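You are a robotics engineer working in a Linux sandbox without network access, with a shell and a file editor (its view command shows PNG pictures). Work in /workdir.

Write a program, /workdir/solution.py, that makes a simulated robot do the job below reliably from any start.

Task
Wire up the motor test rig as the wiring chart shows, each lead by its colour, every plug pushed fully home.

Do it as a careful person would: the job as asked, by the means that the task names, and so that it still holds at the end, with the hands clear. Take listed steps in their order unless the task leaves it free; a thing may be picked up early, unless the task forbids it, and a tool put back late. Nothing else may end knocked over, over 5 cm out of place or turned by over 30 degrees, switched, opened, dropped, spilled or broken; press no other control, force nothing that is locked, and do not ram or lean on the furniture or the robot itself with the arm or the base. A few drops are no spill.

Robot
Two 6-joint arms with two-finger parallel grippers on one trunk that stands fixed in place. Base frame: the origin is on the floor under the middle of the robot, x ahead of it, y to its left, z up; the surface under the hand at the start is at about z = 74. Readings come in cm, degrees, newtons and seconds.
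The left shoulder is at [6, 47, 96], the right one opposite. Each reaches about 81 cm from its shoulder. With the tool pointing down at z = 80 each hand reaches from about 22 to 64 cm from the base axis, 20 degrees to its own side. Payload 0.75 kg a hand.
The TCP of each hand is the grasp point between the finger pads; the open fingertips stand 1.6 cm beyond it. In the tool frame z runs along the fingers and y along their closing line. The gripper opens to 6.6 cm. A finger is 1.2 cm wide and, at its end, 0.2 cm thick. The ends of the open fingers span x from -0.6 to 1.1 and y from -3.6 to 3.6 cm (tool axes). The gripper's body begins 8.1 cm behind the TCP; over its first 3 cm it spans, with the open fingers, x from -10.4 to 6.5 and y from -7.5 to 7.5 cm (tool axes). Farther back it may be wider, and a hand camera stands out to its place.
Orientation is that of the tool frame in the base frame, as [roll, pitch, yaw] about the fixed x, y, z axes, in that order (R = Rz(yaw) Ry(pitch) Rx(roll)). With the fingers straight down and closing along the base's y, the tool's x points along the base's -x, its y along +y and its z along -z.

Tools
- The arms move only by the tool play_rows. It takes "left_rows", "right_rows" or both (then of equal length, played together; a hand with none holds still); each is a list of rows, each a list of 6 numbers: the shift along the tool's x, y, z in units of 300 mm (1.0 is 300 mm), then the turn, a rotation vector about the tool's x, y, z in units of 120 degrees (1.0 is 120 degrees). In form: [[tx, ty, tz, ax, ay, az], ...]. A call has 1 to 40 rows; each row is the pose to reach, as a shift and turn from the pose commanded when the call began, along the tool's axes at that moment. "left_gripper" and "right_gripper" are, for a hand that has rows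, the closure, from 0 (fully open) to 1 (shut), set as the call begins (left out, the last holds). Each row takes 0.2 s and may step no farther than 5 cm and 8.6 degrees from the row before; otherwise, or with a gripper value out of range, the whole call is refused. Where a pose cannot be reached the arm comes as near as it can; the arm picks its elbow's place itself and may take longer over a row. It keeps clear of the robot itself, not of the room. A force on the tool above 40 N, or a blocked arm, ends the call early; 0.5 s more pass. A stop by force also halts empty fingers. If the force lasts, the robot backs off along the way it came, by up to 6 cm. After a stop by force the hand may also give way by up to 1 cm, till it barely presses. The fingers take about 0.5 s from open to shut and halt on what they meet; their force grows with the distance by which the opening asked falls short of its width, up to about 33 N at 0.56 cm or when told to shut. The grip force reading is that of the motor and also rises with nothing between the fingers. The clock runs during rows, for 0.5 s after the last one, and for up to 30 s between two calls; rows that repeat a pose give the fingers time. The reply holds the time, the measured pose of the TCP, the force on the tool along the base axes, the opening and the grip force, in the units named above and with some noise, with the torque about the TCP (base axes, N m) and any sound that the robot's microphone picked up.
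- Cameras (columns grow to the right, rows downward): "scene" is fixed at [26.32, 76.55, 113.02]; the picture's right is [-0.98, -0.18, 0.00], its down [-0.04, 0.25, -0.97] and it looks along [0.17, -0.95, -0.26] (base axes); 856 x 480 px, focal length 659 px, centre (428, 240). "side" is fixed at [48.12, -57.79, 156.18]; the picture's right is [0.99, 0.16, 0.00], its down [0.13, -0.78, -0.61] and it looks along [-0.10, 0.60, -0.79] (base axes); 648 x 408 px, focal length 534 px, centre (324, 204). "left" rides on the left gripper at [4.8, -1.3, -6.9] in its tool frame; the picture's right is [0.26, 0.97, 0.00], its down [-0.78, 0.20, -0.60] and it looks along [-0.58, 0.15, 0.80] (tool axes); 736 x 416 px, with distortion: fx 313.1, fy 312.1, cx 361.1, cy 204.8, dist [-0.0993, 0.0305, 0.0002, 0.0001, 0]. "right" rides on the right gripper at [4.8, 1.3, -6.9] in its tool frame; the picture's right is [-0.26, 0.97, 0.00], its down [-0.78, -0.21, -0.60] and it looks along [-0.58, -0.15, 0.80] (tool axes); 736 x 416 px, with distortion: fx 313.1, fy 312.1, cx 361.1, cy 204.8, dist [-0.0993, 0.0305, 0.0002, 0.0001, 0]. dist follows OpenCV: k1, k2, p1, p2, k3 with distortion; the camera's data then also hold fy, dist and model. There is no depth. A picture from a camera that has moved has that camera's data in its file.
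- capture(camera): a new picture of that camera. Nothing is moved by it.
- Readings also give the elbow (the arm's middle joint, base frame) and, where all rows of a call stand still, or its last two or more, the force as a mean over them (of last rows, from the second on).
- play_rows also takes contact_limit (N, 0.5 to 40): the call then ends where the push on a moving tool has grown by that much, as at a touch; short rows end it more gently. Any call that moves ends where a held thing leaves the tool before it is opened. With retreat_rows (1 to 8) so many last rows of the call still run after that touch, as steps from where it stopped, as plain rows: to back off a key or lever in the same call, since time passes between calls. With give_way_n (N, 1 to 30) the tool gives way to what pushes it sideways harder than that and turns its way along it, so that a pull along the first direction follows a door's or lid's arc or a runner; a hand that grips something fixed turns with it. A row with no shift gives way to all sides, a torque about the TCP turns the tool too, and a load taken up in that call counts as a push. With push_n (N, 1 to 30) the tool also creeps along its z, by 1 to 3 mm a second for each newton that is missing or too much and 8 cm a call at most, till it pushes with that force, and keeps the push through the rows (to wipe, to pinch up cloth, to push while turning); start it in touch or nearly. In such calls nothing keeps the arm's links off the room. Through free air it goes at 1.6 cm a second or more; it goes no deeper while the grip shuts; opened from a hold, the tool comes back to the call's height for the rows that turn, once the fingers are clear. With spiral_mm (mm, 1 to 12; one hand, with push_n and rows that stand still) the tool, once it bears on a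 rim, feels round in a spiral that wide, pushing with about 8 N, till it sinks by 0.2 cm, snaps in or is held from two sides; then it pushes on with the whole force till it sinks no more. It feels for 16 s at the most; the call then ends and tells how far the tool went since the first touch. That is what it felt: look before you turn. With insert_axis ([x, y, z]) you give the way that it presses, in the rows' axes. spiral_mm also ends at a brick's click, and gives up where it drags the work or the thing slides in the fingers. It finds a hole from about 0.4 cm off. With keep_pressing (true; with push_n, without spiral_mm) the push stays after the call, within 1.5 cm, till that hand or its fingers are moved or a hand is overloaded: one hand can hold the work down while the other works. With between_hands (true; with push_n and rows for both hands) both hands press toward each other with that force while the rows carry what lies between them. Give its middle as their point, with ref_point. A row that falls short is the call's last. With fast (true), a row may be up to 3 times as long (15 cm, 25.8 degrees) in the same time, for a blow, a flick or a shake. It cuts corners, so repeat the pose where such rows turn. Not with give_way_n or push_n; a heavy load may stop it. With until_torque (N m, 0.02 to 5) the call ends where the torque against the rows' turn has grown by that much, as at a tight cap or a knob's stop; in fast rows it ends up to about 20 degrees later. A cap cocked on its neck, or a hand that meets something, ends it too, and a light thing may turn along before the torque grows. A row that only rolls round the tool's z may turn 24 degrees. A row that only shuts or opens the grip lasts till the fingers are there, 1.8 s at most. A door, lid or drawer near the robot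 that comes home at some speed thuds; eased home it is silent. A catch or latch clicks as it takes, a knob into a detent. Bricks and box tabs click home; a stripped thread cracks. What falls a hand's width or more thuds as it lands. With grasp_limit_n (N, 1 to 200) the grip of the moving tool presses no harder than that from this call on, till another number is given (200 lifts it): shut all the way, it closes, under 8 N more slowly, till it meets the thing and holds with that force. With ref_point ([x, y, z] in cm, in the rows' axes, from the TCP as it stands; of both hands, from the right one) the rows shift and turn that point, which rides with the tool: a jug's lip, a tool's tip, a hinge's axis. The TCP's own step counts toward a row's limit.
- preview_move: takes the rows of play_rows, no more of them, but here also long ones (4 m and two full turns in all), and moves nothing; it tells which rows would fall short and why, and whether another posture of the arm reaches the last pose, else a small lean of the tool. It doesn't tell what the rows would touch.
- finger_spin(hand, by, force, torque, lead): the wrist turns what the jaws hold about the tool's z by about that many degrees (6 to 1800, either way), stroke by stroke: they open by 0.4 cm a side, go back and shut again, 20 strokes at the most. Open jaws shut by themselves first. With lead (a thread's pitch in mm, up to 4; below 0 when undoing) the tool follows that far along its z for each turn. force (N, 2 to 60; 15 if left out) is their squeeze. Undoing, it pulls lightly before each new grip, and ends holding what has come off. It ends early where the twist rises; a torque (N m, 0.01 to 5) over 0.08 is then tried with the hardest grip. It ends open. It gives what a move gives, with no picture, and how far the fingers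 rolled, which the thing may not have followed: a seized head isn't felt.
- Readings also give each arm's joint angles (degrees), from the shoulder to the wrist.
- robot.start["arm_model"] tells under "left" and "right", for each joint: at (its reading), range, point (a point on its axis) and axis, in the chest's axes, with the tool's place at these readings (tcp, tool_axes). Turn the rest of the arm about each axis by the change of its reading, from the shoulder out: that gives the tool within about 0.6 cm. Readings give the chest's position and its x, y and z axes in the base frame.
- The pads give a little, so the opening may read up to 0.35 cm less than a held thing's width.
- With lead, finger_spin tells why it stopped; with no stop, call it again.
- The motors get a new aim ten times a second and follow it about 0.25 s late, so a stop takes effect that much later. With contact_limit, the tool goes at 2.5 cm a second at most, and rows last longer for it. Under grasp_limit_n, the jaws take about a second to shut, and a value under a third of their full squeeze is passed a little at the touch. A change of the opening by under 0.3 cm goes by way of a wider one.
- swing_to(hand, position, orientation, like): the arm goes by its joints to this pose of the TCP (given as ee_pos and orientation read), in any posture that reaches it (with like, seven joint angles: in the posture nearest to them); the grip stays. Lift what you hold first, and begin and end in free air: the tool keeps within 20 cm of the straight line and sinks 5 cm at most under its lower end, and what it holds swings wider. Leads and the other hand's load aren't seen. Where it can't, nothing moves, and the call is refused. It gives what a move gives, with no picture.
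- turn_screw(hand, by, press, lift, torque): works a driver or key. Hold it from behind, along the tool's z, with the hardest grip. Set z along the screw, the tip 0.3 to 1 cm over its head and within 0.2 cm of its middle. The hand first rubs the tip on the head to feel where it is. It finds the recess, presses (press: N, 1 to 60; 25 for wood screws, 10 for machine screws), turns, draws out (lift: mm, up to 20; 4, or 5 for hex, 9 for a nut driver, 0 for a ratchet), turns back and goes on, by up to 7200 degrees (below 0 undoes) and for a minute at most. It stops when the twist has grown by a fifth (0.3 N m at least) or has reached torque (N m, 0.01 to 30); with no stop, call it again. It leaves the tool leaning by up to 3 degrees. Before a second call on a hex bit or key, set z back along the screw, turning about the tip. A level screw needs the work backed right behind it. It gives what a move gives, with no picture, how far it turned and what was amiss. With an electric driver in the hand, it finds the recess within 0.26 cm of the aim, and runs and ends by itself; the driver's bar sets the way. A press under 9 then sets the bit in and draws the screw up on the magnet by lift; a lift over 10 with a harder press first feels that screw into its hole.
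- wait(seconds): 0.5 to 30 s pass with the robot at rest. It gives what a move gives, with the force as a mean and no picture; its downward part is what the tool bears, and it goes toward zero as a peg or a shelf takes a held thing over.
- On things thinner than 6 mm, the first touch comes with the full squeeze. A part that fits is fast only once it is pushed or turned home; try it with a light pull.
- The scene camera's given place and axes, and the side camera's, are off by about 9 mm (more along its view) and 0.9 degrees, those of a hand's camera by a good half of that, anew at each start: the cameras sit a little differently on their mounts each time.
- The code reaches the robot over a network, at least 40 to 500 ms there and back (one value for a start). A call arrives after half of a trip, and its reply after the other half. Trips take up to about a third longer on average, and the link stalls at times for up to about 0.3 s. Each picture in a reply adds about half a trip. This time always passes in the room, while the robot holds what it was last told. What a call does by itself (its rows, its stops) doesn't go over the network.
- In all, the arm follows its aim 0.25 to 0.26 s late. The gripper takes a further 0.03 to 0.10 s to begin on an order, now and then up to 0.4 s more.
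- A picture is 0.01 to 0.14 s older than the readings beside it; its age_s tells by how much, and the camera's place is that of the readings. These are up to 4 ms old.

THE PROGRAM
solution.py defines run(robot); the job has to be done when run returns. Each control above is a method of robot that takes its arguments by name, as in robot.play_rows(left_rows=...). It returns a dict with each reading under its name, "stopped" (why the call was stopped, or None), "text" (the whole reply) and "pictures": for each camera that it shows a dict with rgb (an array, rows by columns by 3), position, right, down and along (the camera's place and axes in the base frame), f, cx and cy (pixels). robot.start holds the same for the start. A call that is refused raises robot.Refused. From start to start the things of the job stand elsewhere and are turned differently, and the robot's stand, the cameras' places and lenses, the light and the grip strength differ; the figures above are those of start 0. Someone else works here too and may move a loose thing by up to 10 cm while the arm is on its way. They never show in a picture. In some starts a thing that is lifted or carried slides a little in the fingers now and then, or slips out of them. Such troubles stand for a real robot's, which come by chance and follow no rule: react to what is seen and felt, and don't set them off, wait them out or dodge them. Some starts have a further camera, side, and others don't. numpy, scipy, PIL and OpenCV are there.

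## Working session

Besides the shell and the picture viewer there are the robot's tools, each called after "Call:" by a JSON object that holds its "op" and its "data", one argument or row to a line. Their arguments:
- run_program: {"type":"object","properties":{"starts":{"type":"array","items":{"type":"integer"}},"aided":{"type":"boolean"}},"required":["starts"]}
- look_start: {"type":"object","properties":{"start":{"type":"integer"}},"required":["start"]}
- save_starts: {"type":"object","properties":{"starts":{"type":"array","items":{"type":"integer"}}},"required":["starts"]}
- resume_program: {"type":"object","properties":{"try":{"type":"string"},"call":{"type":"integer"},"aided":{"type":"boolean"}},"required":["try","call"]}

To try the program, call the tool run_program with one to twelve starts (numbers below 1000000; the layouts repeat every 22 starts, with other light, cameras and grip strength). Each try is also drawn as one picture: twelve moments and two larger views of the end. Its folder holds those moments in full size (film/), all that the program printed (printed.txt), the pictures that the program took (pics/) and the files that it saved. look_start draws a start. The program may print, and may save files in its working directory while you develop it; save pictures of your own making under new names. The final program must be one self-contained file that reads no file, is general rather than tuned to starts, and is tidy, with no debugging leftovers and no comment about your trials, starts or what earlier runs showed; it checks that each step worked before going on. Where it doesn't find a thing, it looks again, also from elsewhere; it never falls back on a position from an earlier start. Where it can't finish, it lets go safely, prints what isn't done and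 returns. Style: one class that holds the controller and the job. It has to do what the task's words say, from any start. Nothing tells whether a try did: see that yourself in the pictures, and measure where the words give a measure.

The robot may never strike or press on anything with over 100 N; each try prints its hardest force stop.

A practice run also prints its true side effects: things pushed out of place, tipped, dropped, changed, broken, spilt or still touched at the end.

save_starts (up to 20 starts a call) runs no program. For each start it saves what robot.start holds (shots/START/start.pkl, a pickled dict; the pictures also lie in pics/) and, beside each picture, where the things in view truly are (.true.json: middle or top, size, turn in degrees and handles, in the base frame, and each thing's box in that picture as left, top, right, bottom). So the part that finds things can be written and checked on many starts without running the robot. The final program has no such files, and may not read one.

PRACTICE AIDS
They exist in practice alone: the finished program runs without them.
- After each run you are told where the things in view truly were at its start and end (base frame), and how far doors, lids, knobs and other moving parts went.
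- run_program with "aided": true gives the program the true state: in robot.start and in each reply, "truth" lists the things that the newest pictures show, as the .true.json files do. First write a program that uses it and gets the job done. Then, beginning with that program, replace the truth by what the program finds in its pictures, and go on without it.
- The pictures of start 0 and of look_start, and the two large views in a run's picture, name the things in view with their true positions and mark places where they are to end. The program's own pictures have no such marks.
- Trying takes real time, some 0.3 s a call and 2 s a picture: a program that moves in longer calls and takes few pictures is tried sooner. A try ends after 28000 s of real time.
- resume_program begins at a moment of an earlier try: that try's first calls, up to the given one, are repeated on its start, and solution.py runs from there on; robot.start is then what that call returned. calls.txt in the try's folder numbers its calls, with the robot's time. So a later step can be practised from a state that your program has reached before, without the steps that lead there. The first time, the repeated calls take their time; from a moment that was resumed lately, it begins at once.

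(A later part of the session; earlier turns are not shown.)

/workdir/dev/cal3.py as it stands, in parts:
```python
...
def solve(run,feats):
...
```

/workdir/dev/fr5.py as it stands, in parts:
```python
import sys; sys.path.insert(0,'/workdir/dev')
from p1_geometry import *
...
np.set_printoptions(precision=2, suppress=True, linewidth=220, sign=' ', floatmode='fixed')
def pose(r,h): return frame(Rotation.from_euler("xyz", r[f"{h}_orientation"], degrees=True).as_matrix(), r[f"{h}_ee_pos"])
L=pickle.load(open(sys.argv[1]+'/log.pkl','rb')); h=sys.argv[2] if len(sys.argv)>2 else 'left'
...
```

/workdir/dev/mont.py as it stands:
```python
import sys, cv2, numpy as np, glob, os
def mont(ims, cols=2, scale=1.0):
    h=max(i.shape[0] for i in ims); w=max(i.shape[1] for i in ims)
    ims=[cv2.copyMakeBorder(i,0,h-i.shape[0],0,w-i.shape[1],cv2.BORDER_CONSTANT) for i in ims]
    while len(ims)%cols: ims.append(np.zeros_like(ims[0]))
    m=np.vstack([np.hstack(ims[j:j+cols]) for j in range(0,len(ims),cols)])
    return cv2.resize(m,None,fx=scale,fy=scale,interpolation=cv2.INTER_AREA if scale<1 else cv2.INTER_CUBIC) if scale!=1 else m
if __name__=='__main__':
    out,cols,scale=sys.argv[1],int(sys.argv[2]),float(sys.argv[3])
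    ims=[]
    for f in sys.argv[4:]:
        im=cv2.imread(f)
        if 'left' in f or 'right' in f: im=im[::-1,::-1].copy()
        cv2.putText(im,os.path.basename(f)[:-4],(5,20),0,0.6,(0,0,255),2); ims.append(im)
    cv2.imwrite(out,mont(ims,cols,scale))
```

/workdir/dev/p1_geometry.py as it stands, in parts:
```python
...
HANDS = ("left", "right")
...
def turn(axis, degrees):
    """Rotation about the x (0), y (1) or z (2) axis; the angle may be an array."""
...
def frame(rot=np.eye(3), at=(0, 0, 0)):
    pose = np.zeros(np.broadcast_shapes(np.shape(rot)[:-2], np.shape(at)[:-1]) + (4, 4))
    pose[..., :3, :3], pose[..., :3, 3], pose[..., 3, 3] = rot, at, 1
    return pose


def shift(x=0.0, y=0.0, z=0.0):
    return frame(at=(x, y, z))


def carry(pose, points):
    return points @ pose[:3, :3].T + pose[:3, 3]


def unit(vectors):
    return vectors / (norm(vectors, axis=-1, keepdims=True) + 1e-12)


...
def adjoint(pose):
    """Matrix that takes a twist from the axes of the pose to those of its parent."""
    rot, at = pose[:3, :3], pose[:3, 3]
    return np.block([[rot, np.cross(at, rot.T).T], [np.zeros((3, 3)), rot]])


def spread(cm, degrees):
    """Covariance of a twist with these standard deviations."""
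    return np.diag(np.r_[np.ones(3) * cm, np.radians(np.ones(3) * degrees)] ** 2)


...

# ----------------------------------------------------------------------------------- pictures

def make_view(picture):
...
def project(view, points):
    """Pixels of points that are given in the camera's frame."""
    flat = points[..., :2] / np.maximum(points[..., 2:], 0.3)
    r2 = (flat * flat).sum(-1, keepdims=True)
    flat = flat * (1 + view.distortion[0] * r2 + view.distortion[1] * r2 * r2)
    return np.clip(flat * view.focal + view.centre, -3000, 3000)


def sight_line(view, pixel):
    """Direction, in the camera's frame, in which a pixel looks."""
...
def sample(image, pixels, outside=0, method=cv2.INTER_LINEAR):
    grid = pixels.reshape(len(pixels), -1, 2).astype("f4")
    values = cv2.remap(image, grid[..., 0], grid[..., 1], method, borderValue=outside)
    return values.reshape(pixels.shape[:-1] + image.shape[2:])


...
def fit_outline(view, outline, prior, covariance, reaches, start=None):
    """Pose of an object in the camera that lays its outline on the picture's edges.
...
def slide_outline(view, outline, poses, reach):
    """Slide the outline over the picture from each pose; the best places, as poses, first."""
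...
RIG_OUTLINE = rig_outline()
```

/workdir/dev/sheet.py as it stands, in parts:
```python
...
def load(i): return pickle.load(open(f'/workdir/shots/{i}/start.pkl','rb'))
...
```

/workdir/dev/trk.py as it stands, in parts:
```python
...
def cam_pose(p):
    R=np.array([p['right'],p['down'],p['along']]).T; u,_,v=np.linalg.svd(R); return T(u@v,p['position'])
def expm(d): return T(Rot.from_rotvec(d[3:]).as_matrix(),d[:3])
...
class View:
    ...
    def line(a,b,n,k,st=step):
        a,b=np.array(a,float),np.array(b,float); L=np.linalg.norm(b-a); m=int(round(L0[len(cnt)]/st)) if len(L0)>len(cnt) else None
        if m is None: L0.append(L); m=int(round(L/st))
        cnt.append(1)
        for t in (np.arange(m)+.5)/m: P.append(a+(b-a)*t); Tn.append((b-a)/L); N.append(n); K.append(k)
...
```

```bash
cd /workdir && cat > dev/g1.py <<'EOF'
import sys; sys.path.insert(0,'/workdir/dev')
from p1_geometry import *
from mont import mont
import pickle
def pose(r,h): return frame(Rotation.from_euler("xyz", r[f"{h}_orientation"], degrees=True).as_matrix(), r[f"{h}_ee_pos"])
def cam(p): return frame(np.c_[p['right'],p['down'],p['along']],p['position'])
ims=[]
for s in range(22):
    S=pickle.load(open(f'shots/{s}/start.pkl','rb'))
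    for c in ('scene','side'):
        if c not in S['pictures']: continue
        p=S['pictures'][c]; v=make_view(p)
        for h in HANDS:
            T=inv(cam(p))@pose(S,h); m=carry(T,np.array([0,0,-8.]))
            px=project(v,m)
            if m[2]<20 or not((px>60)&(px<v.size-60)).all(): continue
            k=m[2]/p['f']*9; 
            im=(255*(p['rgb']/255.)**.6).astype('u1')[...,::-1]
            M=np.array([[k,0,150-k*px[0]],[0,k,150-k*px[1]]]); im=cv2.warpAffine(im,M,(300,300),flags=cv2.INTER_CUBIC)
            e=inv(T)[:3,3]; cv2.putText(im,f'{s}{c[:2]}{h[0]} {np.round(unit(e),1)}',(2,12),0,.42,(0,0,255),1); ims.append((m[2],im))
ims=[i for _,i in sorted(ims,key=lambda a:a[0])][:15]
cv2.imwrite('v/a.png',mont(ims,5))
EOF
python3 dev/g1.py
```

```text
(no output)
```

View /workdir/v/a.png

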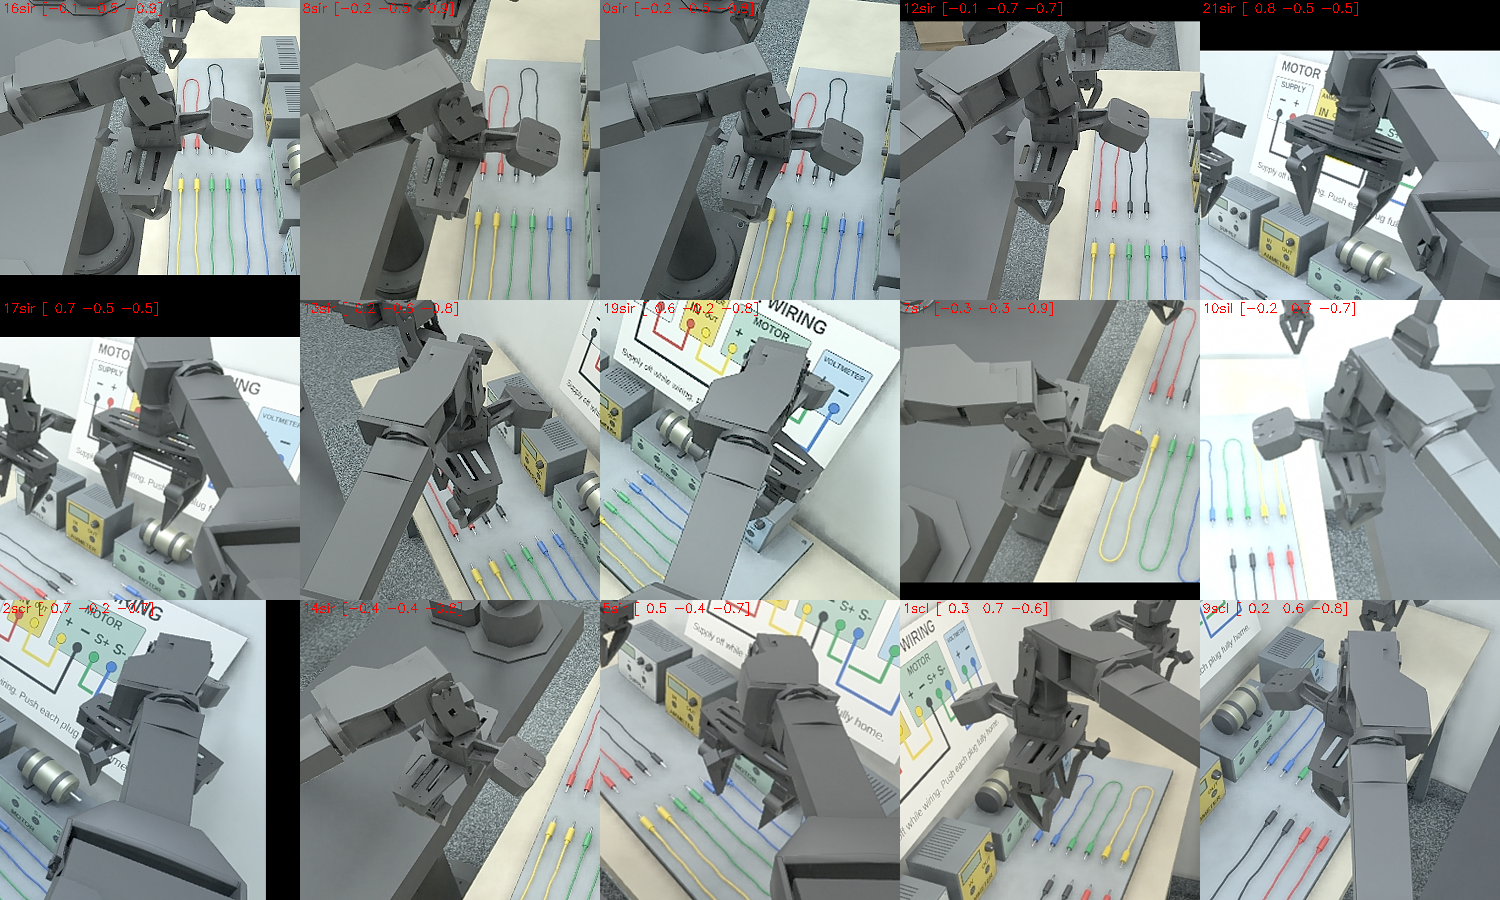

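```bash
cd /workdir && cat > dev/g2.py <<'EOF'
import sys; sys.path.insert(0,'/workdir/dev')
from p1_geometry import *
from mont import mont
import pickle, json, glob
np.set_printoptions(precision=1, suppress=True, linewidth=220)
for s in range(26):
    S=pickle.load(open(f'shots/{s}/start.pkl','rb'))
    t=None
    for f in glob.glob(f'shots/{s}/pics/*.true.json'):
        j=json.load(open(f)); j=j if isinstance(j,list) else j.get('things',j)
        for x in j:
            if 'rig' in x['name']: t=x
    print(s,t['centre'],round(t['yaw']+90,1),S['left_ee_pos'],S['left_orientation'],S['right_ee_pos'],S['right_orientation'],np.array(S['pictures']['scene']['position']),np.array(S['pictures']['side']['position']) if 'side' in S['pictures'] else None)
EOF
python3 dev/g2.py
```

```text
0 [48.1, -8.3, 81.0] 0.0 [28.25, 6.78, 104.45] [179.3, -0.3, 180.0] [36.99, -27.79, 107.12] [-179.7, -0.5, -179.9] [ 26.3  76.5 113. ] [ 48.1 -57.8 156.2]
1 [47.9, 4.9, 81.0] -3.0 [37.7, 24.27, 106.19] [179.5, -0.5, -180.0] [32.67, -13.64, 102.65] [-179.5, -0.5, 180.0] [ 19.8  71.8 146.8] [  0.1 120.  116.5]
2 [42.6, -7.2, 81.0] 0.0 [34.34, 8.51, 102.95] [179.3, -0.5, -180.0] [42.68, -29.82, 103.59] [-179.8, -0.7, -179.9] [ -6.7 -44.8 152.9] [ 17.7  74.5 111.5]
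3 [46.2, -2.1, 81.0] 3.0 [33.96, 9.98, 100.9] [179.4, -0.5, 179.9] [37.57, -18.33, 98.83] [-179.6, -0.4, -180.0] [-10.2 -50.3 135.2] [  2.4  65.6 135.2]
4 [46.7, -2.5, 81.0] 4.0 [34.72, 6.92, 98.6] [179.3, -0.5, 179.9] [39.84, -23.47, 102.25] [-179.5, -0.5, -179.9] [-17.8  98.2 139.3] [ 46.   58.9 154.4]
5 [48.0, 11.7, 81.0] -2.0 [31.51, 16.22, 106.71] [179.4, -0.3, 180.0] [33.32, -12.03, 98.79] [-179.5, -0.3, -179.9] [ -7.   79.5 128.5] [ -2.2 -39.6 147.6]
6 [40.4, 2.8, 81.0] -1.0 [30.15, 18.67, 109.14] [179.5, -0.5, -180.0] [33.77, -10.58, 101.53] [-179.4, -0.4, -179.9] [ -0.8  71.3 135.4] [-16.6 -44.  135.3]
7 [46.7, -7.3, 81.0] 2.0 [35.39, 0.75, 98.56] [179.2, -0.5, 179.9] [31.24, -34.05, 102.95] [-179.7, -0.4, -180.0] [ 11.8  71.  123.1] [ 50.8 -54.  161.7]
8 [46.9, -6.7, 81.0] 5.0 [28.27, 6.72, 104.46] [179.3, -0.3, -180.0] [34.52, -23.64, 108.28] [-179.6, -0.4, -180.0] [ 19.7  74.4 120. ] [ 44.8 -49.6 158.9]
9 [50.6, -7.7, 81.0] 0.0 [28.58, 5.14, 105.92] [179.4, -0.4, 180.0] [39.48, -27.91, 103.48] [-179.6, -0.3, 180.0] [ 14.   42.3 159.4] [  4.6 100.8 139.5]
10 [47.1, -14.4, 81.0] 4.0 [28.74, 3.93, 106.39] [179.4, -0.4, -179.9] [32.24, -30.9, 108.97] [-179.7, -0.4, -179.9] [-21.   47.  111.5] [ 40.5  46.2 153.3]
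11 [42.0, -16.4, 81.0] 3.0 [28.61, 4.81, 106.35] [179.3, -0.4, 179.9] [35.44, -27.98, 110.18] [-179.6, -0.5, -179.9] [-25.3  45.9 115.2] [ 24.1  81.6 165.6]
12 [48.9, 4.7, 81.0] 0.0 [33.57, 11.37, 105.03] [179.5, -0.5, 180.0] [30.95, -17.21, 109.61] [-179.4, -0.4, -179.9] [ 12.8  51.2 163. ] [ 38.9 -56.2 152.6]
13 [49.5, -4.8, 81.0] 0.0 [34.89, 5.98, 101.44] [179.4, -0.5, 180.0] [30.58, -17.88, 109.3] [-179.5, -0.2, -179.9] [ 16.2  51.8 156. ] [ 19.4 -54.6 155.9]
14 [46.9, 15.0, 81.0] 5.0 [39.06, 29.76, 103.17] [179.7, -0.6, 179.9] [28.09, -7.27, 105.3] [-179.5, -0.2, -180.0] [ 15.3  95.8 122.6] [ 55.  -35.2 159.6]
15 [39.6, -5.0, 81.0] 3.0 [33.79, 10.62, 98.82] [179.5, -0.4, -180.0] [32.48, -14.08, 102.54] [-179.5, -0.3, -179.9] [ 11.2  78.6 106.5] [ 10.1 117.3 196.2]
16 [51.1, -9.0, 81.0] 2.0 [35.28, 2.88, 98.61] [179.2, -0.4, 179.9] [36.63, -37.15, 111.44] [-179.9, -0.5, 180.0] [ -5.1 -71.6 123. ] [ 43.3 -63.3 156.1]
17 [47.6, 2.1, 81.0] -2.0 [33.74, 10.54, 98.72] [179.5, -0.5, 180.0] [31.44, -16.33, 110.29] [-179.5, -0.3, 180.0] [  5.   69.1 142.2] [-10.6 -43.4 142.2]
18 [38.5, 1.7, 81.0] -1.0 [34.84, 6.13, 98.58] [179.3, -0.5, 179.9] [44.26, -35.8, 101.44] [-179.8, -0.7, -179.9] [-15.6 -54.5 138.2] [ 13.5  76.5 119.3]
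19 [49.8, -3.9, 81.0] 0.0 [28.9, 2.82, 105.72] [179.2, -0.3, 179.9] [39.07, -34.06, 109.64] [-179.9, -0.5, -179.9] [ 11.7  75.7 115.4] [  2.6 -48.5 159.7]
20 [43.5, 7.9, 81.0] 0.0 [31.33, 16.58, 107.68] [179.4, -0.5, 180.0] [32.82, -13.26, 98.84] [-179.5, -0.4, -179.9] [  0.3  74.5 138.8] [-10.9 -45.7 138.8]
21 [48.2, -1.6, 81.0] -1.0 [33.24, 12.19, 98.78] [179.5, -0.5, -180.0] [30.83, -17.46, 110.3] [-179.5, -0.3, -179.8] [  8.8  67.2 138.7] [-13.6 -44.2 138.6]
22 [48.1, -8.3, 81.0] 0.0 [35.12, 4.53, 98.6] [179.2, -0.4, 180.0] [32.76, -25.94, 107.23] [-179.7, -0.5, -179.9] [  9.4  71.7 115.9] [  7.7  76.2 176.4]
23 [47.9, 4.9, 81.0] -3.0 [37.18, 19.2, 98.84] [179.5, -0.5, -180.0] [34.12, -9.39, 101.93] [-179.4, -0.5, -179.9] [ 18.7  70.2 148.4] [  1.2 -48.3 190. ]
24 [42.6, -7.2, 81.0] 0.0 [33.51, 11.45, 102.24] [179.4, -0.5, 179.9] [35.24, -22.53, 107.55] [-179.6, -0.6, -179.9] [  6.2  70.2 123.9] [  9.9 124.4 184.4]
25 [46.2, -2.1, 81.0] 3.0 [27.1, 10.4, 106.01] [179.5, -0.4, 179.9] [33.25, -12.1, 98.84] [-179.5, -0.4, -179.9] [  3.6  65.6 136.2] [ 24.9 136.9 174.8]
```

```bash
cd /workdir && python3 - <<'EOF'
import sys; sys.path.insert(0,'/workdir/dev')
from p1_geometry import *
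from mont import mont
import pickle
ims=[]
for s,c in ((18,'scene'),(18,'side'),(18,'left'),(15,'scene'),(15,'side'),(11,'side')):
    p=pickle.load(open(f'shots/{s}/start.pkl','rb'))['pictures'][c]
    im=(255*(p['rgb']/255.)**.7).astype('u1')[...,::-1].copy(); ims.append(im)
cv2.imwrite('v/a.png',mont(ims,2)); print([i.shape for i in ims])
EOF
```

```text
[(480, 856, 3), (408, 648, 3), (416, 736, 3), (480, 856, 3), (408, 648, 3), (408, 648, 3)]
```

View /workdir/v/a.png

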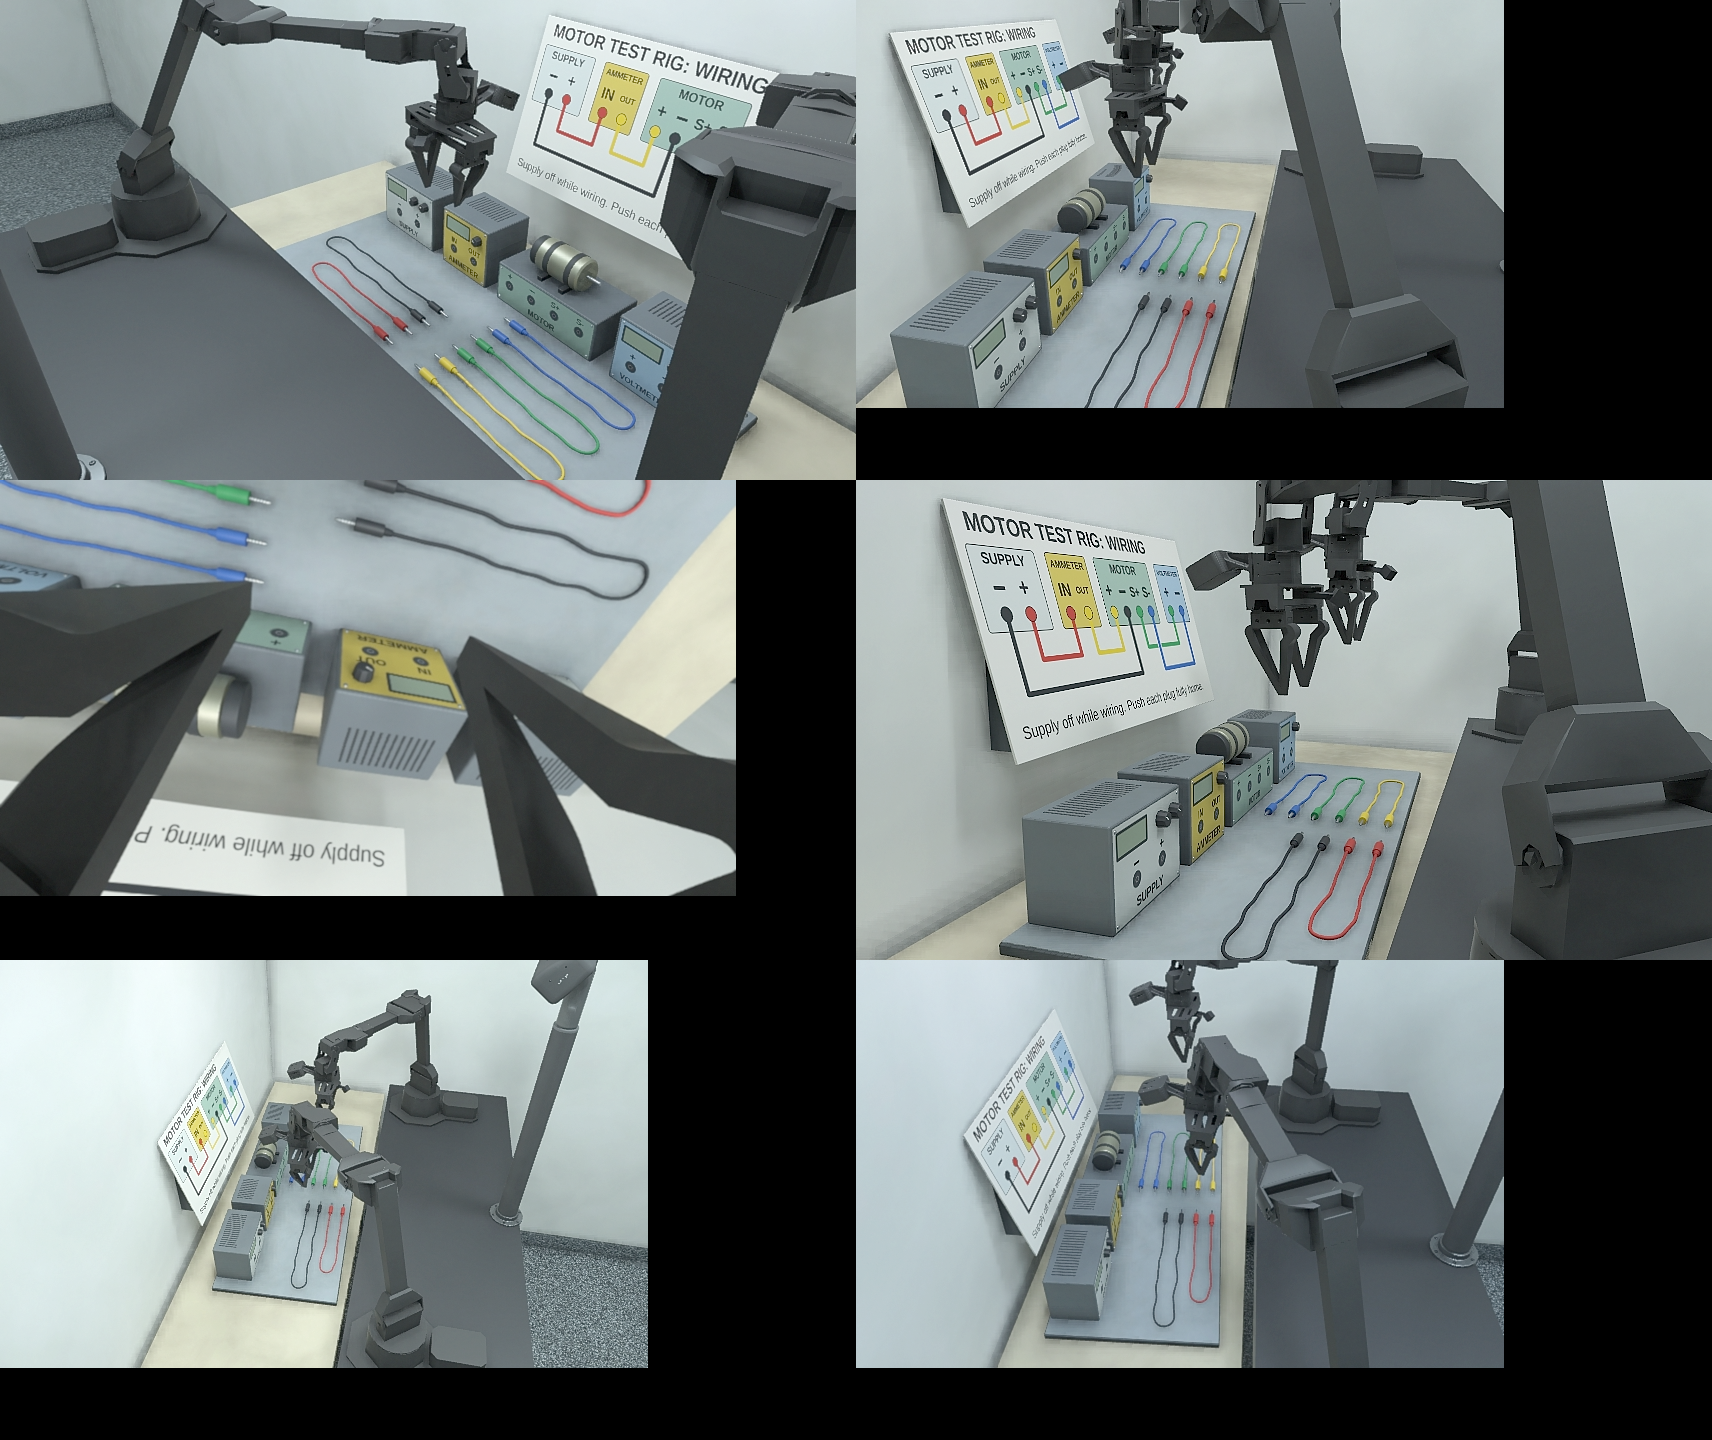

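```bash
cd /workdir && cat > dev/common.py <<'EOF'
import sys; sys.path.insert(0,'/workdir/dev')
from p1_geometry import *
from mont import mont
import pickle, json, glob
np.set_printoptions(precision=2, suppress=True, linewidth=220)
def pose(r,h): return frame(Rotation.from_euler("xyz", r[f"{h}_orientation"], degrees=True).as_matrix(), r[f"{h}_ee_pos"])
def cam(p): return frame(np.c_[p['right'],p['down'],p['along']],p['position'])
def shot(s):
    S=pickle.load(open(f'/workdir/shots/{s}/start.pkl','rb'))
    for f in glob.glob(f'/workdir/shots/{s}/pics/*.true.json'):
        j=json.load(open(f)); j=j if isinstance(j,list) else j.get('things',j)
        for x in j:
            if 'rig' in x['name']: t=x
    return S,frame(turn(2,t['yaw']+90),t['centre'][:2]+[75.4])@shift(y=-.23)
def bgr(p,g=.7): return (255*(p['rgb']/255.)**g).astype('u1')[...,::-1].copy()
def fixed(S,G,c):
    p=S['pictures'][c]; v=make_view(p); prior=inv(cam(p))@G
    A=adjoint(inv(prior)); cov=A@spread(1,1)@A.T
    st=slide_outline(v,RIG_OUTLINE,[prior],30)[0]
    f=fit_outline(v,RIG_OUTLINE,prior,cov,(6,4,3,2,2),st); v.rig=f.pose; v.fit=f; return v
EOF
cat > dev/g3.py <<'EOF'
from common import *
for s,c,px in ((18,'scene',[(228,205),(520,478)]),(18,'side',[(422,152),(370,406)]),(15,'scene',[(610,247),(529,478)]),(11,'side',[(398,140),(398,400)]),(15,'side',[(387,126),(340,405)])):
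    S,G=shot(s); v=fixed(S,G,c); C=G@inv(v.rig)
    for p in px:
        d=C[:3,:3]@sight_line(v,p); print(s,c,v.fit.matched,[ (C[:3,3]+d*(z-C[2,3])/d[2])[:2] for z in (80,83.3)])
def tri(obs):
    A=np.zeros((3,3)); b=np.zeros(3)
    for v,p in obs:
        C=inv(v.rig); d=C[:3,:3]@sight_line(v,p); P=np.eye(3)-np.outer(d,d); A+=P; b+=P@C[:3,3]
    X=np.linalg.solve(A,b); return X,[round(norm(project(v,carry(v.rig,X))-p),1) for v,p in obs]
S,G=shot(18); a=fixed(S,G,'scene'); b=fixed(S,G,'side'); S,G=shot(15); c=fixed(S,G,'scene'); d=fixed(S,G,'side')
print('TL',tri([(a,(548,15)),(b,(34,32)),(c,(88,19)),(d,(158,173))]))
print('BL',tri([(a,(507,172)),(b,(113,227)),(c,(161,284)),(d,(202,266))]))
print('TR',tri([(b,(229,20)),(c,(322,60)),(d,(225,82))]))
print('dot0',tri([(a,(548,93)),(b,(91,115)),(c,(151,133))]))
print('dot1',tri([(a,(567,99)),(b,(107,111)),(c,(175,133))]))
print('dot2',tri([(a,(603,113)),(b,(134,102)),(c,(215,132))]))
print('dot5',tri([(a,(675,139)),(b,(172,89)),(c,(272,131))]))
EOF
python3 dev/g3.py
```

```text
18 scene 568 [array([20.74, 53.32]), array([18.69, 47.4 ])]
18 scene 568 [array([ 19.78, -25.79]), array([ 17.78, -27.43])]
18 side 470 [array([ 18.4 , -70.25]), array([ 18.02, -58.18])]
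18 side 470 [array([18.62, 31.9 ]), array([18.22, 35.6 ])]
15 scene 481 [array([ 18.55, -67.86]), array([ 17.65, -49.84])]
15 scene 481 [array([18.37, 32.55]), array([17.5 , 38.25])]
11 side 8 [array([ 14.78, -56.67]), array([ 15.13, -51.35])]
11 side 8 [array([15.7 , 26.64]), array([16.01, 28.75])]
15 side 10 [array([ 16.73, -76.48]), array([ 16.54, -71.  ])]
15 side 10 [array([17.13, 47.14]), array([16.92, 49.12])]
TL (array([29.51, 18.41, 40.4 ]), [np.float64(9.1), np.float64(45.4), np.float64(56.4), np.float64(1.6)])
BL (array([22.27, 18.83, 12.31]), [np.float64(4.9), np.float64(44.1), np.float64(44.7), np.float64(8.1)])
TR (array([ 23.65, -28.35,  41.11]), [np.float64(26.7), np.float64(24.4), np.float64(2.9)])
dot0 (array([26.57, 13.4 , 28.72]), [np.float64(7.3), np.float64(36.7), np.float64(44.3)])
dot1 (array([26.63,  9.22, 28.67]), [np.float64(6.5), np.float64(32.6), np.float64(39.2)])
dot2 (array([26.44,  1.48, 28.67]), [np.float64(7.1), np.float64(26.1), np.float64(32.0)])
dot5 (array([ 26.  , -11.86,  28.79]), [np.float64(6.8), np.float64(17.2), np.float64(21.4)])
```

```bash
cd /workdir && cat > dev/g4.py <<'EOF'
from common import *
def tri(obs):
    A=np.zeros((3,3)); b=np.zeros(3)
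    for v,p in obs:
        C=inv(v.rig); d=C[:3,:3]@sight_line(v,p); P=np.eye(3)-np.outer(d,d); A+=P; b+=P@C[:3,3]
    X=np.linalg.solve(A,b); return X,[float(round(norm(project(v,carry(v.rig,X))-p),1)) for v,p in obs]
S,G=shot(18); a=fixed(S,G,'scene'); b=fixed(S,G,'side')
for n,p,q in (('TL',(548,15),(34,32)),('BL',(507,172),(113,227)),('d0',(548,93),(91,115)),('d1',(567,99),(107,111)),('d2',(603,113),(134,102)),('d5',(675,139),(172,89))):
    X,e=tri([(a,p),(b,q)]); print(n,X,carry(G,X),e)
# rectify on the chart plane for many starts
ims=[]
for s in range(26):
    S,G=shot(s); best=None
    for c in ('scene','side'):
        v=fixed(S,G,c)
        if v.fit.matched<150: continue
        u,w=np.meshgrid(np.arange(40,-40,-.2),np.arange(48,8,-.2))
        P=np.stack([22+(w-15)*np.tan(np.radians(15)),u,w],-1)
        im=sample(bgr(S['pictures'][c],.8),project(v,carry(v.rig,P)))
        cv2.putText(im,f'{s}{c}',(2,12),0,.45,(0,0,255),1); ims.append(im)
cv2.imwrite('v/a.png',mont(ims[:28],4))
EOF
python3 dev/g4.py
```

```text
TL [26.14 14.68 40.36] [ 64.89  15.69 115.76] [1.3, 1.8]
BL [19.08 14.57 14.4 ] [57.82 15.7  89.8 ] [0.0, 0.0]
d0 [23.03 10.33 29.19] [ 61.71  11.4  104.59] [0.6, 0.7]
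d1 [23.23  6.45 29.12] [ 61.83   7.52 104.52] [0.2, 0.2]
d2 [23.26 -0.78 29.07] [ 61.74   0.28 104.47] [0.4, 0.4]
d5 [ 23.35 -13.3   29.14] [ 61.61 -12.24 104.54] [0.9, 0.7]
```

View /workdir/v/a.png

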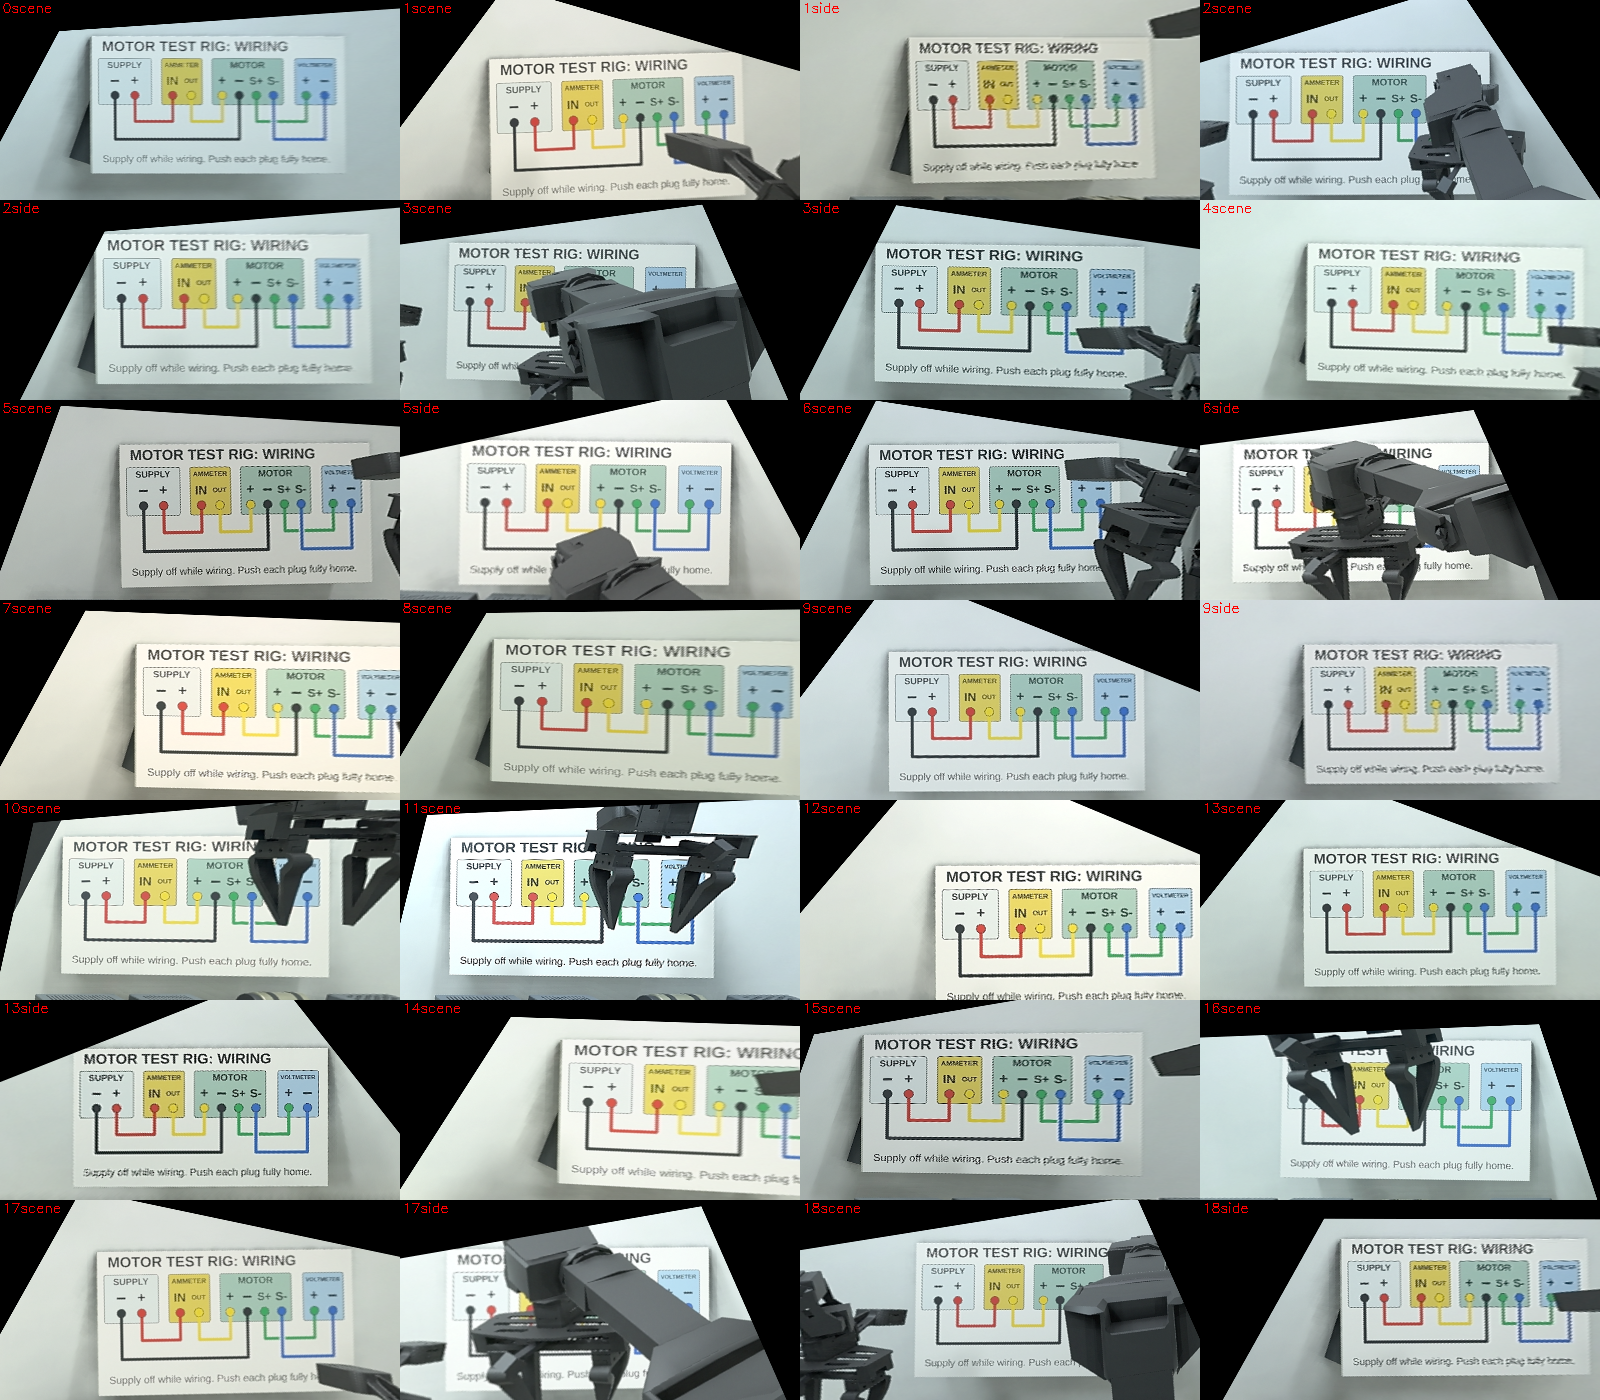

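```bash
cd /workdir && cat > dev/g5.py <<'EOF'
from common import *
ims=[]
for s,c in ((13,'side'),(5,'side')):
    S,G=shot(s); v=fixed(S,G,c)
    u,w=np.meshgrid(np.arange(27,-30,-.04),np.arange(40,18,-.04))
    t=np.radians(15)
    P=np.stack([22+(w-15)*np.sin(t),u,15+(w-15)*np.cos(t)],-1)
    im=sample(bgr(S['pictures'][c],.8),project(v,carry(v.rig,P)),method=cv2.INTER_CUBIC); ims.append(im)
cv2.imwrite('v/a.png',mont(ims,1))
ims=[]
for s,c in ((18,'scene'),(15,'scene'),(13,'side'),(20,'side')):
  S,G=shot(s); v=fixed(S,G,c); print(inv(v.rig)[:3,3])
  for X in (5.1,):
    u,w=np.meshgrid(np.arange(38,-36,-.05),np.arange(14,-1,-.05))
    im=sample(bgr(S['pictures'][c],.7),project(v,carry(v.rig,np.stack([u*0+X,u,w],-1))),method=cv2.INTER_CUBIC); ims.append(im)
cv2.imwrite('v/b.png',mont(ims,1))
EOF
python3 dev/g5.py
```

```text
[-54.52 -58.44  65.56]
[-23.92  85.66  31.51]
[-29.93 -49.97  80.95]
[-54.07 -53.73  64.47]
```

View /workdir/v/a.png

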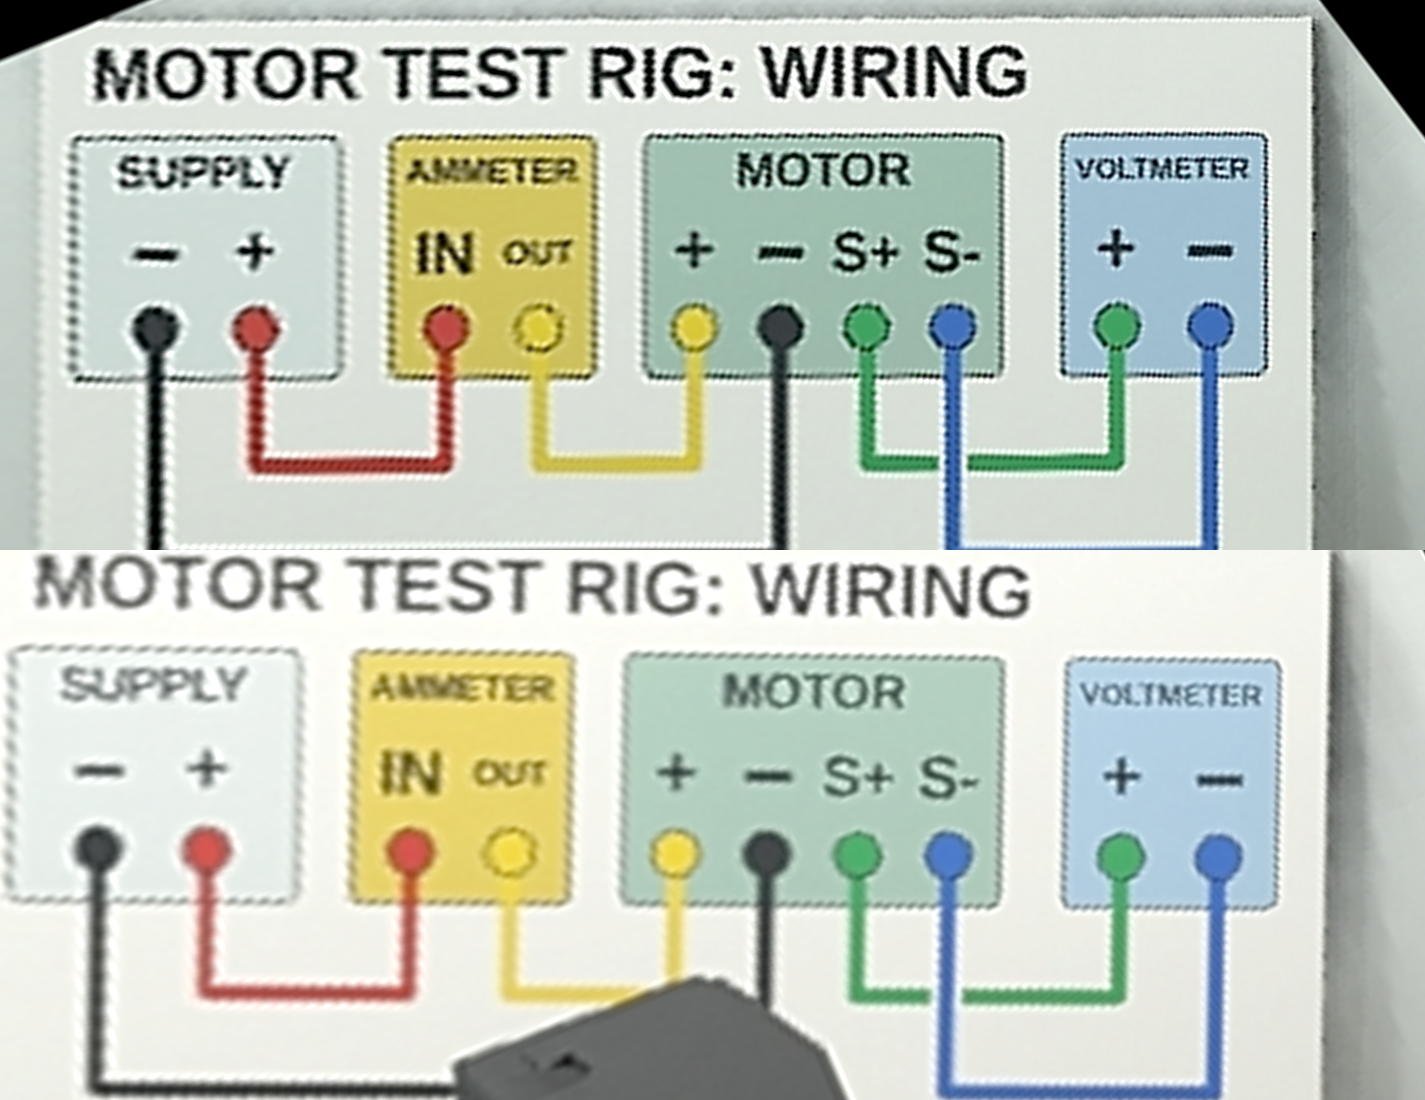

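View /workdir/v/b.png

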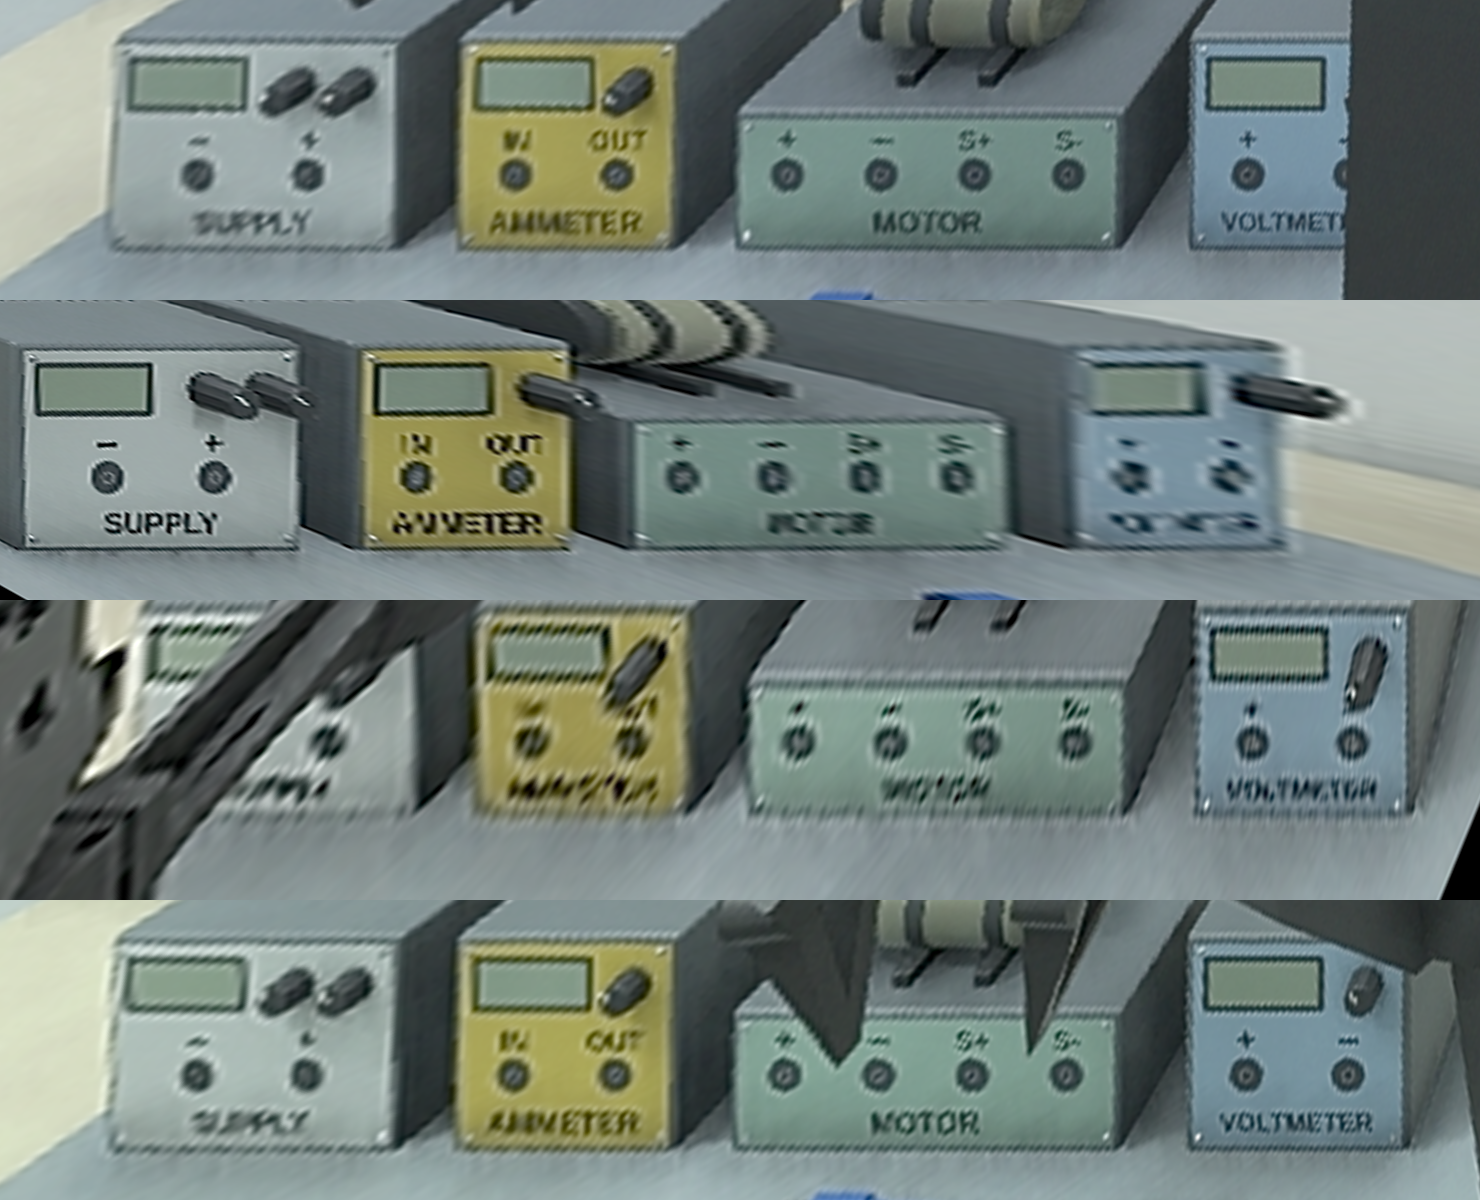

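```bash
cd /workdir && cat > dev/g6.py <<'EOF'
from common import *
ims=[]
def box(lo,hi):
    c=np.array(list(product(*zip(lo,hi))),float); return [(c[i],c[j]) for i in range(8) for j in range(i) if (c[i]!=c[j]).sum()==1]
def draw(im,v,T,segs,k,o,col):
    for a,b in segs:
        p=(project(v,carry(T,np.array([a,b])))-o+.5)*k; cv2.line(im,tuple(p[0].astype(int)),tuple(p[1].astype(int)),col,1,cv2.LINE_AA)
def crop(S,c,v,X,half):
    m=carry(v.rig,X) if X.shape==(3,) else None; px=project(v,m); r=int(half*v.focal[0]/m[2]); o=px.astype(int)-r; k=380/(2*r)
    M=np.array([[k,0,-k*(o[0]-.5)-.5],[0,k,-k*(o[1]-.5)-.5]]); return cv2.warpAffine(bgr(S['pictures'][c],.6),M,(380,380),flags=cv2.INTER_CUBIC),k,o
an=np.linspace(0,2*np.pi,25)
cx,cz,r=11.2,9.9,2.7
segs=[((cx+r*np.cos(a),y,cz+r*np.sin(a)),(cx+r*np.cos(b),y,cz+r*np.sin(b))) for y in(-2,-11.5) for a,b in zip(an,an[1:])]+box((6.5,-17.1,0),(16,2.7,6.9))
for s,c in ((18,'scene'),(18,'side'),(15,'scene'),(13,'side'),(0,'scene'),(12,'scene'),(5,'side'),(19,'side')):
    S,G=shot(s); v=fixed(S,G,c); im,k,o=crop(S,c,v,np.array([11,-7,8.]),12); draw(im,v,v.rig,segs,k,o,(0,0,255)); ims.append(im)
segs=box((-2.3,-7.5,-11),(2.3,7.5,-8.1))+box((-11.2,-2.3,-13.6),(-3,2.3,-9.2))
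for s,c,h in ((15,'scene','left'),(18,'scene','left'),(18,'side','left'),(21,'side','right'),(0,'scene','left'),(16,'side','right'),(0,'side','right'),(14,'scene','left')):
    S,G=shot(s); v=fixed(S,G,c); T=inv(G)@pose(S,h); im,k,o=crop(S,c,v,carry(T,np.array([-2,0,-8.])),13)
    sg=segs+box((3,-1.3*SIDE[h]-1.6,-10),(6.6,-1.3*SIDE[h]+1.6,-6))+[((0,y,0),(0,y,1.5)) for y in(3.3,-3.3)]
    draw(im,v,v.rig@T,sg,k,o,(0,0,255)); ims.append(im)
cv2.imwrite('v/a.png',mont(ims,4))
EOF
python3 dev/g6.py
```

```text
(no output)
```

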